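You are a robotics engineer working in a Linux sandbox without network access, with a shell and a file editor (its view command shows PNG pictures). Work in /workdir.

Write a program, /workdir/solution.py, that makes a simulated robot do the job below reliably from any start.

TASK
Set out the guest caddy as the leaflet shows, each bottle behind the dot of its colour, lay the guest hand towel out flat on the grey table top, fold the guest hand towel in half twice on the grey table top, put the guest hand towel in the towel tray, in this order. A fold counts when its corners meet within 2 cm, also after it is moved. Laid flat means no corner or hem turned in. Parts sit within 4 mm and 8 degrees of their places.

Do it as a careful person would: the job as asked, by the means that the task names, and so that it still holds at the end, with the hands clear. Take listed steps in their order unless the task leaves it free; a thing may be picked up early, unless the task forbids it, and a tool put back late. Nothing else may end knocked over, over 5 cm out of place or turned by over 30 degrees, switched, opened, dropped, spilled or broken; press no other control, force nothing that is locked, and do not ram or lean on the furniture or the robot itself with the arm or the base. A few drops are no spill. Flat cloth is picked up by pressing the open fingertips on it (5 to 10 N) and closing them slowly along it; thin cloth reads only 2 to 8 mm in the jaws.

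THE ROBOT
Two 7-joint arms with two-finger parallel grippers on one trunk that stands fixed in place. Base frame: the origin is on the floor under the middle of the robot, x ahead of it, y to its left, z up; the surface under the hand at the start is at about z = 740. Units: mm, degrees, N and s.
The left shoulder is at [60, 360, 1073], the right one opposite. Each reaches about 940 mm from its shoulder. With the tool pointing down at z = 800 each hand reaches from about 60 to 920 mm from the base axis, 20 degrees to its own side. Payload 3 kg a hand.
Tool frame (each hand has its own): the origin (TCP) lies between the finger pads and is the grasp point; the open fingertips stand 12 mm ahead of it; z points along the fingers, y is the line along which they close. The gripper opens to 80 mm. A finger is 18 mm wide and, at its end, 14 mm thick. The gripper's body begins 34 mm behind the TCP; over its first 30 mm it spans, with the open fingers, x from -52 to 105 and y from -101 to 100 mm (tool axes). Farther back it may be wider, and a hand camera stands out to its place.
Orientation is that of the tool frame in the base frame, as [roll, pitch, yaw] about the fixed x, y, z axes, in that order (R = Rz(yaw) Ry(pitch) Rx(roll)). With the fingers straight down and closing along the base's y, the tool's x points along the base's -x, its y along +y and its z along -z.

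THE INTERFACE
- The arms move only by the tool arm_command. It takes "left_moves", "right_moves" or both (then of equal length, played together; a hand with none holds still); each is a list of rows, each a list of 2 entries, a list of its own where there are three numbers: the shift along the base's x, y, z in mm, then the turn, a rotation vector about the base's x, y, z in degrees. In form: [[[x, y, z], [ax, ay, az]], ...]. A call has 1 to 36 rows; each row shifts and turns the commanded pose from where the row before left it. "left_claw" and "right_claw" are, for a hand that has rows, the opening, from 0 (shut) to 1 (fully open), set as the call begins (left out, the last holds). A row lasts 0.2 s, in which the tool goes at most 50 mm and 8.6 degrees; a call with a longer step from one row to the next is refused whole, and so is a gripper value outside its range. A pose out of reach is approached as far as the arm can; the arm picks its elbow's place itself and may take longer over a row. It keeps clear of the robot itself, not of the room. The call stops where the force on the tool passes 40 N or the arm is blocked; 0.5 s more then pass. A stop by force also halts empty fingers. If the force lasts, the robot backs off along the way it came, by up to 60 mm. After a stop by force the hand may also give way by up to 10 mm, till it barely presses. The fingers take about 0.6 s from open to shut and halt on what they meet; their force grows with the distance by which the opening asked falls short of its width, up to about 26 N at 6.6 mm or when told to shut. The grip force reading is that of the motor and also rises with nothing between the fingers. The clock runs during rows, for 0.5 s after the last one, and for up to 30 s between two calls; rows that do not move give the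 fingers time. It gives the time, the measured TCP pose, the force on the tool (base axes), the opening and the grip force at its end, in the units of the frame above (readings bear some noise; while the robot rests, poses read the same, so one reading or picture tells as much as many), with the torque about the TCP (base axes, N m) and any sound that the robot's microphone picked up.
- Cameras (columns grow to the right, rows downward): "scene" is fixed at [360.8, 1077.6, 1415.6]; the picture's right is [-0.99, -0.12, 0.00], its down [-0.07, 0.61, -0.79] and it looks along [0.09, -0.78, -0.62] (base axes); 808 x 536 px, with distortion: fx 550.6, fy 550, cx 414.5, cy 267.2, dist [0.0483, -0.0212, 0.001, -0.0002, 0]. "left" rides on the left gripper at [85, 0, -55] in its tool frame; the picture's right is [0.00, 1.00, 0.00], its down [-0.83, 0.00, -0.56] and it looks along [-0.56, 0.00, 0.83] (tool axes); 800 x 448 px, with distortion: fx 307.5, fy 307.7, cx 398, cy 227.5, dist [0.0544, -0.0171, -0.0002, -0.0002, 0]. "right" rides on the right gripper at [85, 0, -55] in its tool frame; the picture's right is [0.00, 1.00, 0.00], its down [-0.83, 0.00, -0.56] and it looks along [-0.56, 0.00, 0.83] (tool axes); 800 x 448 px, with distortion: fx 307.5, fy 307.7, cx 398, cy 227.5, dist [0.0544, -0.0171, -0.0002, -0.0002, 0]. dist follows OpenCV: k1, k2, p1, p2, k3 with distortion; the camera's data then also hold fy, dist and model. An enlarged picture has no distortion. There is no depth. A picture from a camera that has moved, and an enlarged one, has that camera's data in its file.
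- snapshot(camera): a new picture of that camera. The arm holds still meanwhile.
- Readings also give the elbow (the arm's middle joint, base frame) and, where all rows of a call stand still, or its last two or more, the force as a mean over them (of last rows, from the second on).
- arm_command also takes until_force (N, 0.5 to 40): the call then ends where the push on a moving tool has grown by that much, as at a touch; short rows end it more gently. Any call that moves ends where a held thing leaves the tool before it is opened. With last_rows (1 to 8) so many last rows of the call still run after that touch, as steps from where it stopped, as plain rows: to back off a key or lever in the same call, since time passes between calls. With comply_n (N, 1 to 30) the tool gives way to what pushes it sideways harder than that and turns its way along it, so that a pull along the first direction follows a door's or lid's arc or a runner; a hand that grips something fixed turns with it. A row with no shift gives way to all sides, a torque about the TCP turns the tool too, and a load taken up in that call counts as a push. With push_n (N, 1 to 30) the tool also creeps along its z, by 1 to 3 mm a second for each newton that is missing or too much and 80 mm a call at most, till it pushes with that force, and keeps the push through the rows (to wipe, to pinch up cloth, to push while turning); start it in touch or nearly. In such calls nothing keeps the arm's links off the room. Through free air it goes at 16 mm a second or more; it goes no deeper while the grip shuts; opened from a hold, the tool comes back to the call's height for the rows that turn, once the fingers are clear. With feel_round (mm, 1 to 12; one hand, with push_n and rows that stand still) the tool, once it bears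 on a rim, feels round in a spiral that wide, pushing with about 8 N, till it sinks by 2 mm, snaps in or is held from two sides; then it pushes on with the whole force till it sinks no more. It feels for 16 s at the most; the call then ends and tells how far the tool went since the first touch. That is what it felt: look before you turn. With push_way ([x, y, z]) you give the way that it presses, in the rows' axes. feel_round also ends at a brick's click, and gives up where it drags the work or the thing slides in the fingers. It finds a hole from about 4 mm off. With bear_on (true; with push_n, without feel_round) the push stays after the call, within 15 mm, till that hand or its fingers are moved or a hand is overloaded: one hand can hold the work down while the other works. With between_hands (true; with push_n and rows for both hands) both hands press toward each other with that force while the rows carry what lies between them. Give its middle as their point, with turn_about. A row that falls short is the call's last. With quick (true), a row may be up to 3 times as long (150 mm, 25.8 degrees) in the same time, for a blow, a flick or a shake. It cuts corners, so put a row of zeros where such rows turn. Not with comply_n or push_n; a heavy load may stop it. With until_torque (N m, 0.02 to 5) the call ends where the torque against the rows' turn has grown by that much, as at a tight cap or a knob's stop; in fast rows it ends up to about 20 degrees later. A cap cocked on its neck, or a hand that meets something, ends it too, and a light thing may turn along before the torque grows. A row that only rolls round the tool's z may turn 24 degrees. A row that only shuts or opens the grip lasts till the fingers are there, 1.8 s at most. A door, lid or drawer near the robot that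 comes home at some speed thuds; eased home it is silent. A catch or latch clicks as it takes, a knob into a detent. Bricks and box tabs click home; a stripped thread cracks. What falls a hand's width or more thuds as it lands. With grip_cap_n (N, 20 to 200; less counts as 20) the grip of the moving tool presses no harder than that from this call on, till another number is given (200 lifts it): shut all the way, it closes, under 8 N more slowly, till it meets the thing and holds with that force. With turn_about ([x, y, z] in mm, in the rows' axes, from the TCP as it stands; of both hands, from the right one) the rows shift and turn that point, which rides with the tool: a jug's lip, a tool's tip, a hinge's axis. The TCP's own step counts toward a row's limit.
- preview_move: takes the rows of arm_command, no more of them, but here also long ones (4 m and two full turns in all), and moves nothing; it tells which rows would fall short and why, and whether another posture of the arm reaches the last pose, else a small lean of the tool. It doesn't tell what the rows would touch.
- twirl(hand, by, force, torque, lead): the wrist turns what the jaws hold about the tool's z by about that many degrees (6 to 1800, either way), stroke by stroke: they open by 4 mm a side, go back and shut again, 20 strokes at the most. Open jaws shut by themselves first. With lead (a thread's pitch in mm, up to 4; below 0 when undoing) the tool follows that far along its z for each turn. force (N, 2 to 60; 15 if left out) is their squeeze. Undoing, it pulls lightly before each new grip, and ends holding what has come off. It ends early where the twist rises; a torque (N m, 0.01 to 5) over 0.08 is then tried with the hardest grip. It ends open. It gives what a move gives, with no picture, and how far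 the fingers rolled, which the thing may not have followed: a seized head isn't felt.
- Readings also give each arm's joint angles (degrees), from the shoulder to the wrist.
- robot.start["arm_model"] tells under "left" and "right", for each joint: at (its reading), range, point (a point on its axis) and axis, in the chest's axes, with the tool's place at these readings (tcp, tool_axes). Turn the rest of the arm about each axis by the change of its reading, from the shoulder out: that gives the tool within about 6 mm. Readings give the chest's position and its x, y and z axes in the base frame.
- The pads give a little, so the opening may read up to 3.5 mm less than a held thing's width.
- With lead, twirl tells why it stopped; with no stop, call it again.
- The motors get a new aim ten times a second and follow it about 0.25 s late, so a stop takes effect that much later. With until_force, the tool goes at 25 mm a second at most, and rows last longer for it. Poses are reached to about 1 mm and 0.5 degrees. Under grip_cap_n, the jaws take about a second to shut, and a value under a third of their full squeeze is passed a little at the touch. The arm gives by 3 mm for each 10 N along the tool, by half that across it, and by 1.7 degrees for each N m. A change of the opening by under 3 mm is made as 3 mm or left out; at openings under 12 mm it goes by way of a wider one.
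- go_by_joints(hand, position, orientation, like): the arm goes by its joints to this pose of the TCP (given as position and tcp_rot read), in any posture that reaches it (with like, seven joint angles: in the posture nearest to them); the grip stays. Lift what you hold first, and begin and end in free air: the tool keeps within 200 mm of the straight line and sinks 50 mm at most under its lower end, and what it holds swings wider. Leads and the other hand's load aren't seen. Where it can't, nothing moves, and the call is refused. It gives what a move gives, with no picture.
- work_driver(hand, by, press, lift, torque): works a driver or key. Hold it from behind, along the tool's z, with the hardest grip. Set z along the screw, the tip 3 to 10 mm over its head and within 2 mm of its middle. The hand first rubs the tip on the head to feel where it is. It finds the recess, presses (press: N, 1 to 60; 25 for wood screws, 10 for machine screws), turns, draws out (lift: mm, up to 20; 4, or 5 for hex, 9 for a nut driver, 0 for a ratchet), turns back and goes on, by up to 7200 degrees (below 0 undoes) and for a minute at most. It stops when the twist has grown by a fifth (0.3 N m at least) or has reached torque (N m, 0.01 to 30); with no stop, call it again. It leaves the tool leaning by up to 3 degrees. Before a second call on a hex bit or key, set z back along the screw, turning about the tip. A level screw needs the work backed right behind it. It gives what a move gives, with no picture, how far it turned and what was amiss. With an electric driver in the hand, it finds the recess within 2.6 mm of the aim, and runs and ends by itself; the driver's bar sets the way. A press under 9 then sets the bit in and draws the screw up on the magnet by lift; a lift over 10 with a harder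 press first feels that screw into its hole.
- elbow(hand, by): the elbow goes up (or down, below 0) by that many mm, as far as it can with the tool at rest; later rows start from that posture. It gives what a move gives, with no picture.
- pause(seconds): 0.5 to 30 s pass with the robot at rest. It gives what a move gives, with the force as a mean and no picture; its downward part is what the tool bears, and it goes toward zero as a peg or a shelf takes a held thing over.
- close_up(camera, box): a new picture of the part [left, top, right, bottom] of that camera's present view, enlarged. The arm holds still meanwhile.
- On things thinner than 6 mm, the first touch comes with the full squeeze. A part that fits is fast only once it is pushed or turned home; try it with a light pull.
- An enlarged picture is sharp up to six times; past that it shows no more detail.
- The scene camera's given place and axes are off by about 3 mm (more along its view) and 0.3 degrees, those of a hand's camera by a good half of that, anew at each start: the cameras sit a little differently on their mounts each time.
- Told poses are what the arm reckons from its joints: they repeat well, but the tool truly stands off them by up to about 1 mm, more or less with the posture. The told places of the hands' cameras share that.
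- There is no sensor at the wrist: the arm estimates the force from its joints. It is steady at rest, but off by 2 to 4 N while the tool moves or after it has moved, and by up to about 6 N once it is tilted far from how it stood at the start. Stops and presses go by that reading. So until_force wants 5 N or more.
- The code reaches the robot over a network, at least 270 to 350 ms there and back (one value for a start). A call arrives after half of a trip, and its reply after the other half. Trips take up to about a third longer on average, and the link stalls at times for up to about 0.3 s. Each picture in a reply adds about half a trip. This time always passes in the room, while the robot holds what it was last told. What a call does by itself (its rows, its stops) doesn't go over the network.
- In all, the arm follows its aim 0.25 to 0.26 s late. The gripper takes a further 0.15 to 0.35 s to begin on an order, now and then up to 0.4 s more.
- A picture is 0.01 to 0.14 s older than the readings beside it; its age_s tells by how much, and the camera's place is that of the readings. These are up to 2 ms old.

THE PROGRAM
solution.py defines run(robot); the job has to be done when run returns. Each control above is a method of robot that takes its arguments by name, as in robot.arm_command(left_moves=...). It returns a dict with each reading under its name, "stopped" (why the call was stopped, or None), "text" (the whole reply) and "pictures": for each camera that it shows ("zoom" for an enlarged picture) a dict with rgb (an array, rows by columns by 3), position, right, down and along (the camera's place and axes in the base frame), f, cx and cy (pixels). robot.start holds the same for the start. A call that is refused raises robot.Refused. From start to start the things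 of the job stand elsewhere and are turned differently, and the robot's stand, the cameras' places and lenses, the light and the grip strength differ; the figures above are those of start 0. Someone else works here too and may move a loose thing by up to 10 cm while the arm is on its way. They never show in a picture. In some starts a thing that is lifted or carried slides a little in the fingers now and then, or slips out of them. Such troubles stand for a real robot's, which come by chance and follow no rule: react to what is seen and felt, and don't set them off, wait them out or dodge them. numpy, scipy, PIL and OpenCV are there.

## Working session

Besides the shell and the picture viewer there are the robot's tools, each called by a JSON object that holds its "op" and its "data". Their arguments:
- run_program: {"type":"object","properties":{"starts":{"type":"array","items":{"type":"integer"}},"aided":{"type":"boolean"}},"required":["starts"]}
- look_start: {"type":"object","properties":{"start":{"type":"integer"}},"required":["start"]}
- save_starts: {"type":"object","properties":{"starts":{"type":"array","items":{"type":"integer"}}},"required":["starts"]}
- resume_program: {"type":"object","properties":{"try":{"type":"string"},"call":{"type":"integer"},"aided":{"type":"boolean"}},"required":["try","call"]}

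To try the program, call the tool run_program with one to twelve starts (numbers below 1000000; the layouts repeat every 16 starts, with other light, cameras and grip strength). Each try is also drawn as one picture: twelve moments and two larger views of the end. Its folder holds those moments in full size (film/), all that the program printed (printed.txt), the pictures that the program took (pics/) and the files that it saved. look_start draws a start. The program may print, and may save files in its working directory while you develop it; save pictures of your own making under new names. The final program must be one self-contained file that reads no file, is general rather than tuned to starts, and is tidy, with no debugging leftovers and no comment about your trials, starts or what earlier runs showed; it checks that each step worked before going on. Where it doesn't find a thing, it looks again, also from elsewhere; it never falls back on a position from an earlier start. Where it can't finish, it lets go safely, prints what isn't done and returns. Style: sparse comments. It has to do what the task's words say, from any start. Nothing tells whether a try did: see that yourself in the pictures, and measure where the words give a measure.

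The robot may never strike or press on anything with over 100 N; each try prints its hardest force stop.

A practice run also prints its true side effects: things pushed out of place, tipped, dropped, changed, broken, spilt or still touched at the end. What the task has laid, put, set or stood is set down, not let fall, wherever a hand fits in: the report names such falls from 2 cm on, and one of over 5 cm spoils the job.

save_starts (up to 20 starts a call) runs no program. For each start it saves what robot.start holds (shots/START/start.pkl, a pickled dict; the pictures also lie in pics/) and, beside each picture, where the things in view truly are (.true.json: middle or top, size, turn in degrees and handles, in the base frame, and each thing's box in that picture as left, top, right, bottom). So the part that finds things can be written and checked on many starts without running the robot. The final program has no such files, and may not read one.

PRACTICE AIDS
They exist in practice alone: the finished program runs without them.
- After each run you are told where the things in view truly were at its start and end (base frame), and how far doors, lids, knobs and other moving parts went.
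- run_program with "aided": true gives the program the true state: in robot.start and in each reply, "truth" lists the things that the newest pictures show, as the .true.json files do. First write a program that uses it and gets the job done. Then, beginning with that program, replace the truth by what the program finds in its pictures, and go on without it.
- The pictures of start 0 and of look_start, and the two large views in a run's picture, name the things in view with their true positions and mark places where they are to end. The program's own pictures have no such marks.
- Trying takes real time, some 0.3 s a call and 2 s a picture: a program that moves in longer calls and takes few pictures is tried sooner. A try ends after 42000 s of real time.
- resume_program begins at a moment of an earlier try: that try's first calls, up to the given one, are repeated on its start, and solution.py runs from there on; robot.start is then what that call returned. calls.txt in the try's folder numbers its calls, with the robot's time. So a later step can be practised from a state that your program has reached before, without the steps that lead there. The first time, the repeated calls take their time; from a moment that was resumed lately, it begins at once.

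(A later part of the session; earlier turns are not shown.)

```bash
cd /workdir; cat src/e_caddy.py
```

```text
# ---------------------------------------------------------------- the caddy

Plan = namedtuple("Plan", "cost hand pick place start goal")
HOVER, CARRY = 70.0, 125.0
NUDGES = [(0, 0), (0, 0), (0, 1), (0, -1), (1, 0.4), (-1, -0.4), (1, -0.8), (-1, 0.8)]
OUTLOOKS = [(-100, 0), (-60, -190), (-60, 190), (-220, 0), (-60, 450)]


class Caddy:
    def __init__(self, bench):
        self.bench, self.arms, self.eyes, self.parts = bench, bench.arms, bench.eyes, bench.parts
        self.brush, self.dish, self.soap = self.parts[4:]

    def read_dots(self, view):
        hues = view.hue[view.index(view.pixels(carry(self.bench.caddy, DOTS)))]
        order = min(itertools.permutations(range(3)),
                    key=lambda order: sum(abs(wrap(hues[i] - COLOURS[c][0])) for i, c in zip(order, BOTTLE_COLOURS)))
        for part, i in zip(self.parts, order):
            part.seat = vec(BOTTLE_HOLE_X, DOTS[i][1], CADDY_FLOOR)

    def seat(self, part):
        return self.bench.caddy @ rigid(np.eye(3), part.seat)

    # ---- seeing

    def taller(self, part):
        top = part.block(part.frame).top
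        return [body for p in self.parts if p.frame is not None and p.block(p.frame).top > top + 12 for body in p.bodies()]

    def refit(self, part, view, close=False):
        view = view.without(self.taller(part))
        frame, score = fit(part.shape, part.frame, [view], part.freedoms(part.frame, 8), part.middle())
        if close and part.strayed and score < 0.5:
            frame, score = fit(part.shape, frame, [view], part.leeway(frame), part.middle())
        good = score > 0.38 and (part.shape.matches(view, frame) > 0.5 or close and score > 0.45)
        part.frame, part.strayed = frame if good else None, part.strayed or not good
        return good

    def likely_spots(self):
        middle = self.bench.caddy[:2, 3]
        spots = lattice(((self.bench.edge or 150) - 30, middle[0] + 130), (middle[1] - 350, middle[1] + 620), step=4)
        if self.bench.leaflet is None:
            return spots
        local = carry(np.linalg.inv(self.bench.leaflet), at_height(spots, TABLE))
        return spots[(local[:, 0] < 0) | (np.abs(local[:, 1]) > 260)]

    def detect(self, part, view):
        """Finds a part that is still as it was laid ready."""
        z, rotations = part.rests[0]
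        found = search(part.shape, [view], self.likely_spots(), z, rotations, part.freedoms(rotations[0], 8)[:3])
        part.frame = next((frame for score, colour, frame in found if score > 0.45 and colour > 0.6), None)

    def recover(self, part, views):
        """Finds a part that may have fallen onto anything; that takes two views."""
        spots, best = self.likely_spots(), (0.47, None)
        colours = [probes[0][0] for probes in (part.shape.probes, part.shape.fallen)]
        shown = np.any([views[0].shows(colour, at_height(spots, TABLE + 30)) for colour in colours], 0)
        spots = spots[cKDTree(spots[shown]).query(spots, distance_upper_bound=part.height + 30)[0] < math.inf]
        for (z, rotations), lift in itertools.product(part.rests, (0, 10, 30)):
            for *_, frame in search(part.shape, views, spots, z + lift, rotations, on_table(6, 5), 0.6, 2):
                for roll in (0, -110, 110) if part is self.brush else (0,):
                    rolled = frame @ upright((0, 0), 0, roll)
                    middle = carry(rolled, (0, 0, part.height / 2))
                    rolled, score = fit(part.shape, rolled, views, part.leeway(rolled), middle)
                    if score > best[0] and min(part.shape.matches(view, rolled) for view in views) > 0.35:
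                        best = score, rolled
        part.frame = best[1]
        if part.frame is not None:
            part.frame[2, 3] += max(0, TABLE - carry(part.frame, part.outline())[:, 2].min())

    def note_rest(self):
        frame = self.brush.frame
        if frame is not None and not stands(frame) and abs(frame[2, 3] - 757) < 3 and frame[2, 1] > 0.8:
            self.bench.rest = [Block(carry(frame, (0, 0, z)), TABLE + top, (half, 16), heading(frame[:, 2]))
                               for z, top, half in ((60, 6, 40), (27, 18, 7), (93, 18, 7))]

    def survey(self, wanted, view=None):
        """Brings the places of the loose parts up to date; looks from more places for the wanted one."""
        views = []
        for shift in OUTLOOKS:
            views.append(view or self.bench.look_at(self.bench.caddy[:2, 3] + shift))
            view, loose = None, [part for part in self.parts if not part.home]
            if len(views) == 1:
                self.bench.spot_caddy(views[0])
                self.bench.spot_cloth(views[0])
                for part in loose:
                    if part.frame is not None:
                        self.refit(part, views[0])
            for part in [part for part in loose if part.frame is None]:
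                if not part.strayed:
                    self.detect(part, views[-1])
                for earlier in views[:-1]:
                    if part.frame is None and (part is wanted or part.strayed and len(views) == 2):
                        self.recover(part, [earlier, views[-1]])
            if wanted.frame is not None and (len(views) > 1 or all(part.frame is not None for part in loose)):
                break
        self.note_rest()

    def is_home(self, part, view):
        seat = self.seat(part) @ upright((0, 0), -2 * (part is self.soap))
        frame, score = fit(part.shape, seat, [view], part.freedoms(seat, 4) + [slide((0, 0, 1), 2)])
        error = frame[:3, 3] - seat[:3, 3]
        part.home = score > 0.3 and norm(error[:2]) < 4 and abs(error[2]) < 5
        part.frame = seat if part.home else None
        return part.home

    def see_brush_in_hole(self, view, yaw):
        """It may lean there."""
        frame = self.seat(self.brush) @ upright((0, 0), 0, yaw)
        frame, score = fit(BRUSH, frame, [view], [pivot(axis, 7) for axis in np.eye(3)[:2]], carry(frame, (0, 0, 13)))
        return frame if score > 0.28 else None

    # ---- planning

    def holds(self, hand, part, frame, grip, gap, blocks):
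        """(cost, pose, frame) for each way to hold the part there with this grip."""
        found = []
        for angle in part.turns:
            turned = frame @ upright((0, 0), 0, angle)
            pose = pose_of(hand, turned @ grip)
            cost = strain(hand, pose) + strain(hand, moved(pose, z=HOVER)) + 0.05 * norm(pose[4:])
            if cost < math.inf and norm(pose[4:]) < 88:
                cost += crowding(pose, gap, blocks, [part.block(frame)])
                found.append((cost, pose, turned))
        return [hold for hold in found if hold[0] < math.inf]

    def options(self, part, start, goals, blocks):
        found = []
        for hand, (extra, grip) in itertools.product(HANDS, part.grips):
            picks = self.holds(hand, part, start, grip, part.spread, blocks)
            if not picks:
                continue
            places = [hold for goal in goals for hold in self.holds(hand, part, goal, grip, part.width + 9, blocks)]
            yaw = self.arms.pose(hand)[3]
            plans = [Plan(extra + first + second + 0.03 * abs(pick[3] - place[3]) + 0.02 * abs(pick[3] - yaw)
                          + 30 * (hand == "left"), hand, pick, place, start, goal)
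                     for first, pick, _ in picks for second, place, goal in places]
            found += sorted(plans, key=lambda plan: plan.cost)[:3]
        return sorted(found, key=lambda plan: plan.cost)

    def checked(self, plans):
        for plan in plans[:10]:
            hand, hover = plan.hand, moved(plan.pick, z=HOVER)
            self.bench.park(OTHER[hand])
            path = self.arms.route(hand, self.arms.pose(hand), hover, self.bench.headroom()) + [plan.pick]
            path += self.arms.route(hand, plan.pick, plan.place, max(plan.pick[2], plan.place[2]) + HOVER)
            if self.arms.can_follow({hand: path}):
                return plan
        return None

    def free_frames(self, part, blocks):
        """Frames on the open table from which the part can be put into the caddy."""
        middle, edge = self.bench.caddy[:2, 3], self.bench.edge or 390
        spots = lattice((edge + 80, middle[0] + 60), (middle[1] - 260, middle[1] + 360), step=30)
        room = np.min([block.beside(spots) for block in blocks], 0)
        ease = np.minimum(room, 75) - 0.3 * np.abs(norm(spots - SHOULDER["right"][:2], axis=1) - 520).clip(130)
        frames, chosen = [], []
        for spot in spots[np.argsort(-ease)]:
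            if len(chosen) < 6 and all(norm(spot - other) > 55 for other in chosen):
                chosen.append(spot)
                if part is self.brush:
                    frames += [self.squared(part, rigid(lying(a), vec(spot - 84 * way(a), TABLE + 5.7)), part.frame)
                               for a in range(0, 360, 30)]
                else:
                    frames += [upright(spot, TABLE, a) for a in range(0, 180, 180 if part.round else 45)]
        rated = []
        for frame in frames:
            points = carry(frame, part.outline())
            clear = min(points[:, 0].min() - edge - 40, *(block.distance(points) for block in blocks))
            plans = self.options(part, frame, self.seats(part), blocks) if clear > 10 else []
            rated += [(plans[0].cost - min(clear, 25), frame)] if plans else []
        return [frame for _, frame in sorted(rated, key=lambda r: r[0])[:8]]

    def squared(self, part, frame, like):
        """The jaws roll a lying brush onto its back or its side, whichever is nearer."""
        if part is not self.brush or stands(frame):
            return frame
        roll, wanted = (math.degrees(math.atan2(f[2, 0], f[2, 1])) for f in (frame, like))
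        return frame @ upright((0, 0), 0, 90 * np.clip(round(wanted / 90), -1, 1) - roll)

    def seats(self, part):
        on_its_side = part is self.brush and abs(part.frame[2, 0]) > 0.7
        return [self.seat(part) @ upright((0, 0), 0, yaw) for yaw in range(0, 360, 90 if on_its_side else 360)]

    def obstacles(self, part):
        return self.bench.blocks(part) + [Heap(self.bench.cloth, TABLE + 20, 9)]

    def plan(self, part):
        """A plan, and whether it ends in the caddy or on a better spot of the table."""
        start, blocks = self.squared(part, part.frame, part.frame), self.obstacles(part)
        plan = self.checked(self.options(part, start, self.seats(part), blocks))
        if plan:
            return plan, True
        return self.checked(self.options(part, start, self.free_frames(part, blocks), blocks)), False

    def carrying_height(self, part, hand, goal, held):
        """As low as leaves room under the part and round the hand all the way."""
        start, blocks = self.arms.pose(hand), self.obstacles(part)
        for height in max(start[2], goal[2] + part.rim + 22) + np.arange(0, CARRY, 20):
            path = [pose for pose in self.arms.route(hand, moved(start, z=height - start[2]), goal, height)
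                    if pose[2] >= height]
            path = np.vstack([np.linspace(a, b, 10) for a, b in zip([moved(start, z=height - start[2])] + path, path)])
            points = np.vstack([carry(frame_of(pose) @ held, part.outline()) for pose in path]) - (0, 0, 14)
            if (min(block.distance(points) for block in blocks) > 6
                    and all(crowding(pose, part.width, blocks) < 10 for pose in path)):
                break
        return height

    # ---- handling

    def grasp(self, part, hand, pose):
        arms = self.arms
        arms.move(hand, moved(pose, z=45), moved(pose, z=45), moved(pose, z=45), gap=part.spread)
        arms.move(hand, pose, step=8, until_force=10)
        if arms.pose(hand)[2] < pose[2] + 3:
            arms.settle(hand, pose)
            arms.hold([hand], gap=0, grip_cap_n=20)
            if self.holding(part, hand):
                return True
        self.let_go(hand)
        return False

    def pick(self, part, plan):
        self.arms.travel(plan.hand, moved(plan.pick, z=HOVER), self.bench.headroom(), gap=80)
        if not self.refit(part, self.eyes.look(plan.hand), close=True):
            return False
        shift = self.squared(part, part.frame, plan.start) @ np.linalg.inv(plan.start)
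        part.frame, part.strayed = None, True
        return self.grasp(part, plan.hand, pose_of(plan.hand, shift @ frame_of(plan.pick)))

    def holding(self, part, hand):
        return 0.5 * part.width < self.arms.gap(hand) < part.width + 7

    def let_go(self, hand):
        self.arms.hold([hand], gap=max(self.arms.gap(hand), 0) + 9)
        pose = self.arms.pose(hand)
        if norm(pose[4:]) > 45:
            pose[:3] -= 32 * axes(pose)[:, 2]
        self.arms.move(hand, pose, moved(pose, z=85 - 0.5 * norm(pose[4:])), step=25)
        self.arms.hold([hand], gap=80)

    def gauge(self, part, hand, held, view):
        """The part's frame in the tool's, as this picture shows it; None if it doesn't."""
        tool = self.arms.frame(hand)
        x, y, z = tool[:3, :3].T
        best = 0.22, None
        for slip, swing in ((0, 4), (0, 20), (12, 12), (22, 12))[:2 + 2 * (part.height > 50)]:
            freedoms = [slide(x, 4), slide(z, 7 if slip else 4), pivot(y, swing), slide(y, 1.5)]
            freedoms += [pivot(x, min(swing + 2, 8))] * (part in (self.dish, self.soap))
            frame, score = fit(part.shape, upright((0, 0), -slip) @ tool @ held, [view], freedoms, tool[:3, 3])
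            if score > best[0] + 0.08:
                best = score, np.linalg.inv(tool) @ frame
            if score > 0.55:
                break
        return best[1]

    def gauge_brush(self, hand, held):
        """The held brush is seen end-on by its own hand's camera, so the other one looks at it."""
        arms, other = self.arms, OTHER[hand]
        shown = vec(540, 170 * SIDE[hand], 1040, -180 * SIDE[hand], 60, 0)
        if not arms.travel(hand, shown, 1020, step=40) and not self.holding(self.brush, hand):
            return None
        middle = carry(arms.frame(hand) @ held, (0, 0, 90))
        arms.travel(other, looking(middle, 370, 90 * SIDE[hand], 64), 1080)
        seen = self.gauge(self.brush, hand, held, self.eyes.look(other))
        self.bench.park(other)
        if seen is None:
            return None
        slip = carry(held @ np.linalg.inv(seen), np.zeros(3))
        return rigid(seen[:3, :3], seen[:3, 3] + seen[:3, :3] @ held[:3, :3].T @ slip * (norm(slip) < 4.5))

    def aim(self, part, hand, held):
        """Looks at the held part and the caddy under it; gives the part's frame in the tool's."""
        view = self.eyes.look(hand)
        if part is not self.brush:
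            held = self.gauge(part, hand, held, view)
        if held is not None:
            tool = self.arms.frame(hand)
            hidden = part.bodies(tool @ held)
            if part is self.brush:
                frame, score = fit(CADDY, self.bench.caddy, [view.without(hidden + self.bench.bodies())],
                                   [slide(vec(unit(tool[:2, 1]), 0), 4)])
                self.bench.caddy = frame if score > 0.3 else self.bench.caddy
            else:
                self.bench.spot_caddy(view, hidden)
        return held

    def lower(self, hand, pose, force=6):
        """Gives the height above the pose at which the hand came to a stop."""
        self.arms.move(hand, moved(pose, z=-2), step=4, until_force=force)
        return self.arms.pose(hand)[2] - pose[2]

    def stir(self, hand, pose, rim):
        """Sinks in small circles, so that the part finds the way in by itself."""
        self.arms.move(hand, *[moved(pose, 1.7 * way(60 * k), rim + 2 - k / 5) for k in range(30)], until_force=9)

    def insert(self, part, plan, held):
        arms, hand = self.arms, plan.hand
        place = np.linalg.inv(self.bench.caddy) @ plan.goal
        if part is self.brush and not stands(plan.start):
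            held = self.gauge_brush(hand, held)
        for attempt, nudge in enumerate([(0, 0)] * 2 + NUDGES):
            if held is not None and 0 < attempt < 4 and self.holding(part, hand):
                held = self.aim(part, hand, held)
            if held is None or not self.holding(part, hand):
                return False
            pose = pose_of(hand, self.bench.caddy @ place @ np.linalg.inv(held))
            pose = moved(pose, vec(nudge) * (1.0 if part is self.dish else 2.8))
            above = moved(pose, z=part.rim + (25, 14, 7)[min(attempt, 2)])
            if norm((arms.pose(hand) - pose)[:2]) > 15:
                height = self.carrying_height(part, hand, pose, held)
                if not arms.travel(hand, moved(pose, z=height - pose[2]), height, step=30) or attempt:
                    continue
            if attempt == 0:
                continue
            arms.move(hand, moved(above, z=max(arms.pose(hand)[2] - above[2], 0)), above, above, step=30)
            arms.settle(hand, above)
            if attempt > 1:
                if part is self.dish:
                    self.stir(hand, pose, part.rim)
                short = self.lower(hand, pose)
                if 3 < short < part.rim - 6 or short > part.rim + 4:
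                    short = self.lower(hand, pose, 9)
                if short < (6 if part is self.soap else 3.5):
                    return True
                arms.move(hand, above)
        return False

    def set_down(self, part, hand, pose, held):
        self.arms.travel(hand, moved(pose, z=35), self.carrying_height(part, hand, moved(pose, z=20), held), step=30)
        self.lower(hand, pose, 8)

    def right_brush(self, yaw=0.0):
        """Looks at the brush in its hole from above, and sets it upright by its head where it needs that."""
        arms, brush = self.arms, self.brush
        brush.frame, brush.home = self.seat(brush), False
        for tries_left in range(4, -1, -1):
            plan = self.checked(self.options(brush, self.seat(brush), [self.seat(brush)], self.obstacles(brush)))
            if not plan:
                break
            arms.travel(plan.hand, moved(plan.pick, z=HOVER), self.bench.headroom(), gap=80)
            view = self.eyes.look(plan.hand)
            self.bench.spot_caddy(view)
            brush.frame, seat = self.see_brush_in_hole(view, yaw), self.seat(brush)
            if brush.frame is None:
                break
            brush.home = norm((brush.middle() - seat[:3, 3])[:2]) < 3 and abs(yaw) < 20 or not tries_left
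            if brush.home:
                break
            plan = self.checked(self.options(brush, brush.frame, [seat], self.obstacles(brush)))
            if plan and arms.travel(plan.hand, moved(plan.pick, z=HOVER)) and self.grasp(brush, plan.hand, plan.pick):
                arms.move(plan.hand, moved(plan.pick, z=2), moved(plan.place, z=2), step=5)
                arms.settle(plan.hand, plan.place)
                self.let_go(plan.hand)
                yaw = 0.0

    def put_in(self, part):
        plan, direct = self.plan(part)
        if not plan or not self.pick(part, plan):
            return plan is not None
        arms, hand, caddy = self.arms, plan.hand, self.bench.caddy
        taken, held = arms.pose(hand), np.linalg.inv(frame_of(plan.place)) @ plan.goal
        arms.move(hand, moved(taken, z=25), step=12)
        done = direct and self.insert(part, plan, held)
        if not done and self.holding(part, hand):
            self.set_down(part, hand, taken if direct else plan.place, held)
        self.let_go(hand)
        if done and part is self.brush:
            self.right_brush(heading((np.linalg.inv(caddy) @ plan.goal)[:, 0]))
        elif done:
            view = self.eyes.look(hand)
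            self.bench.spot_caddy(view, part.bodies(self.seat(part)))
            self.is_home(part, view)
        return True

    def set_out(self, view=None):
        for part in self.parts:
            for _ in range(8):
                if part.home or part is self.soap and not self.dish.home:
                    break
                self.survey(part, view)
                view = None
                if part.frame is None or not self.put_in(part):
                    break
        return [part.name for part in self.parts if not part.home]
```

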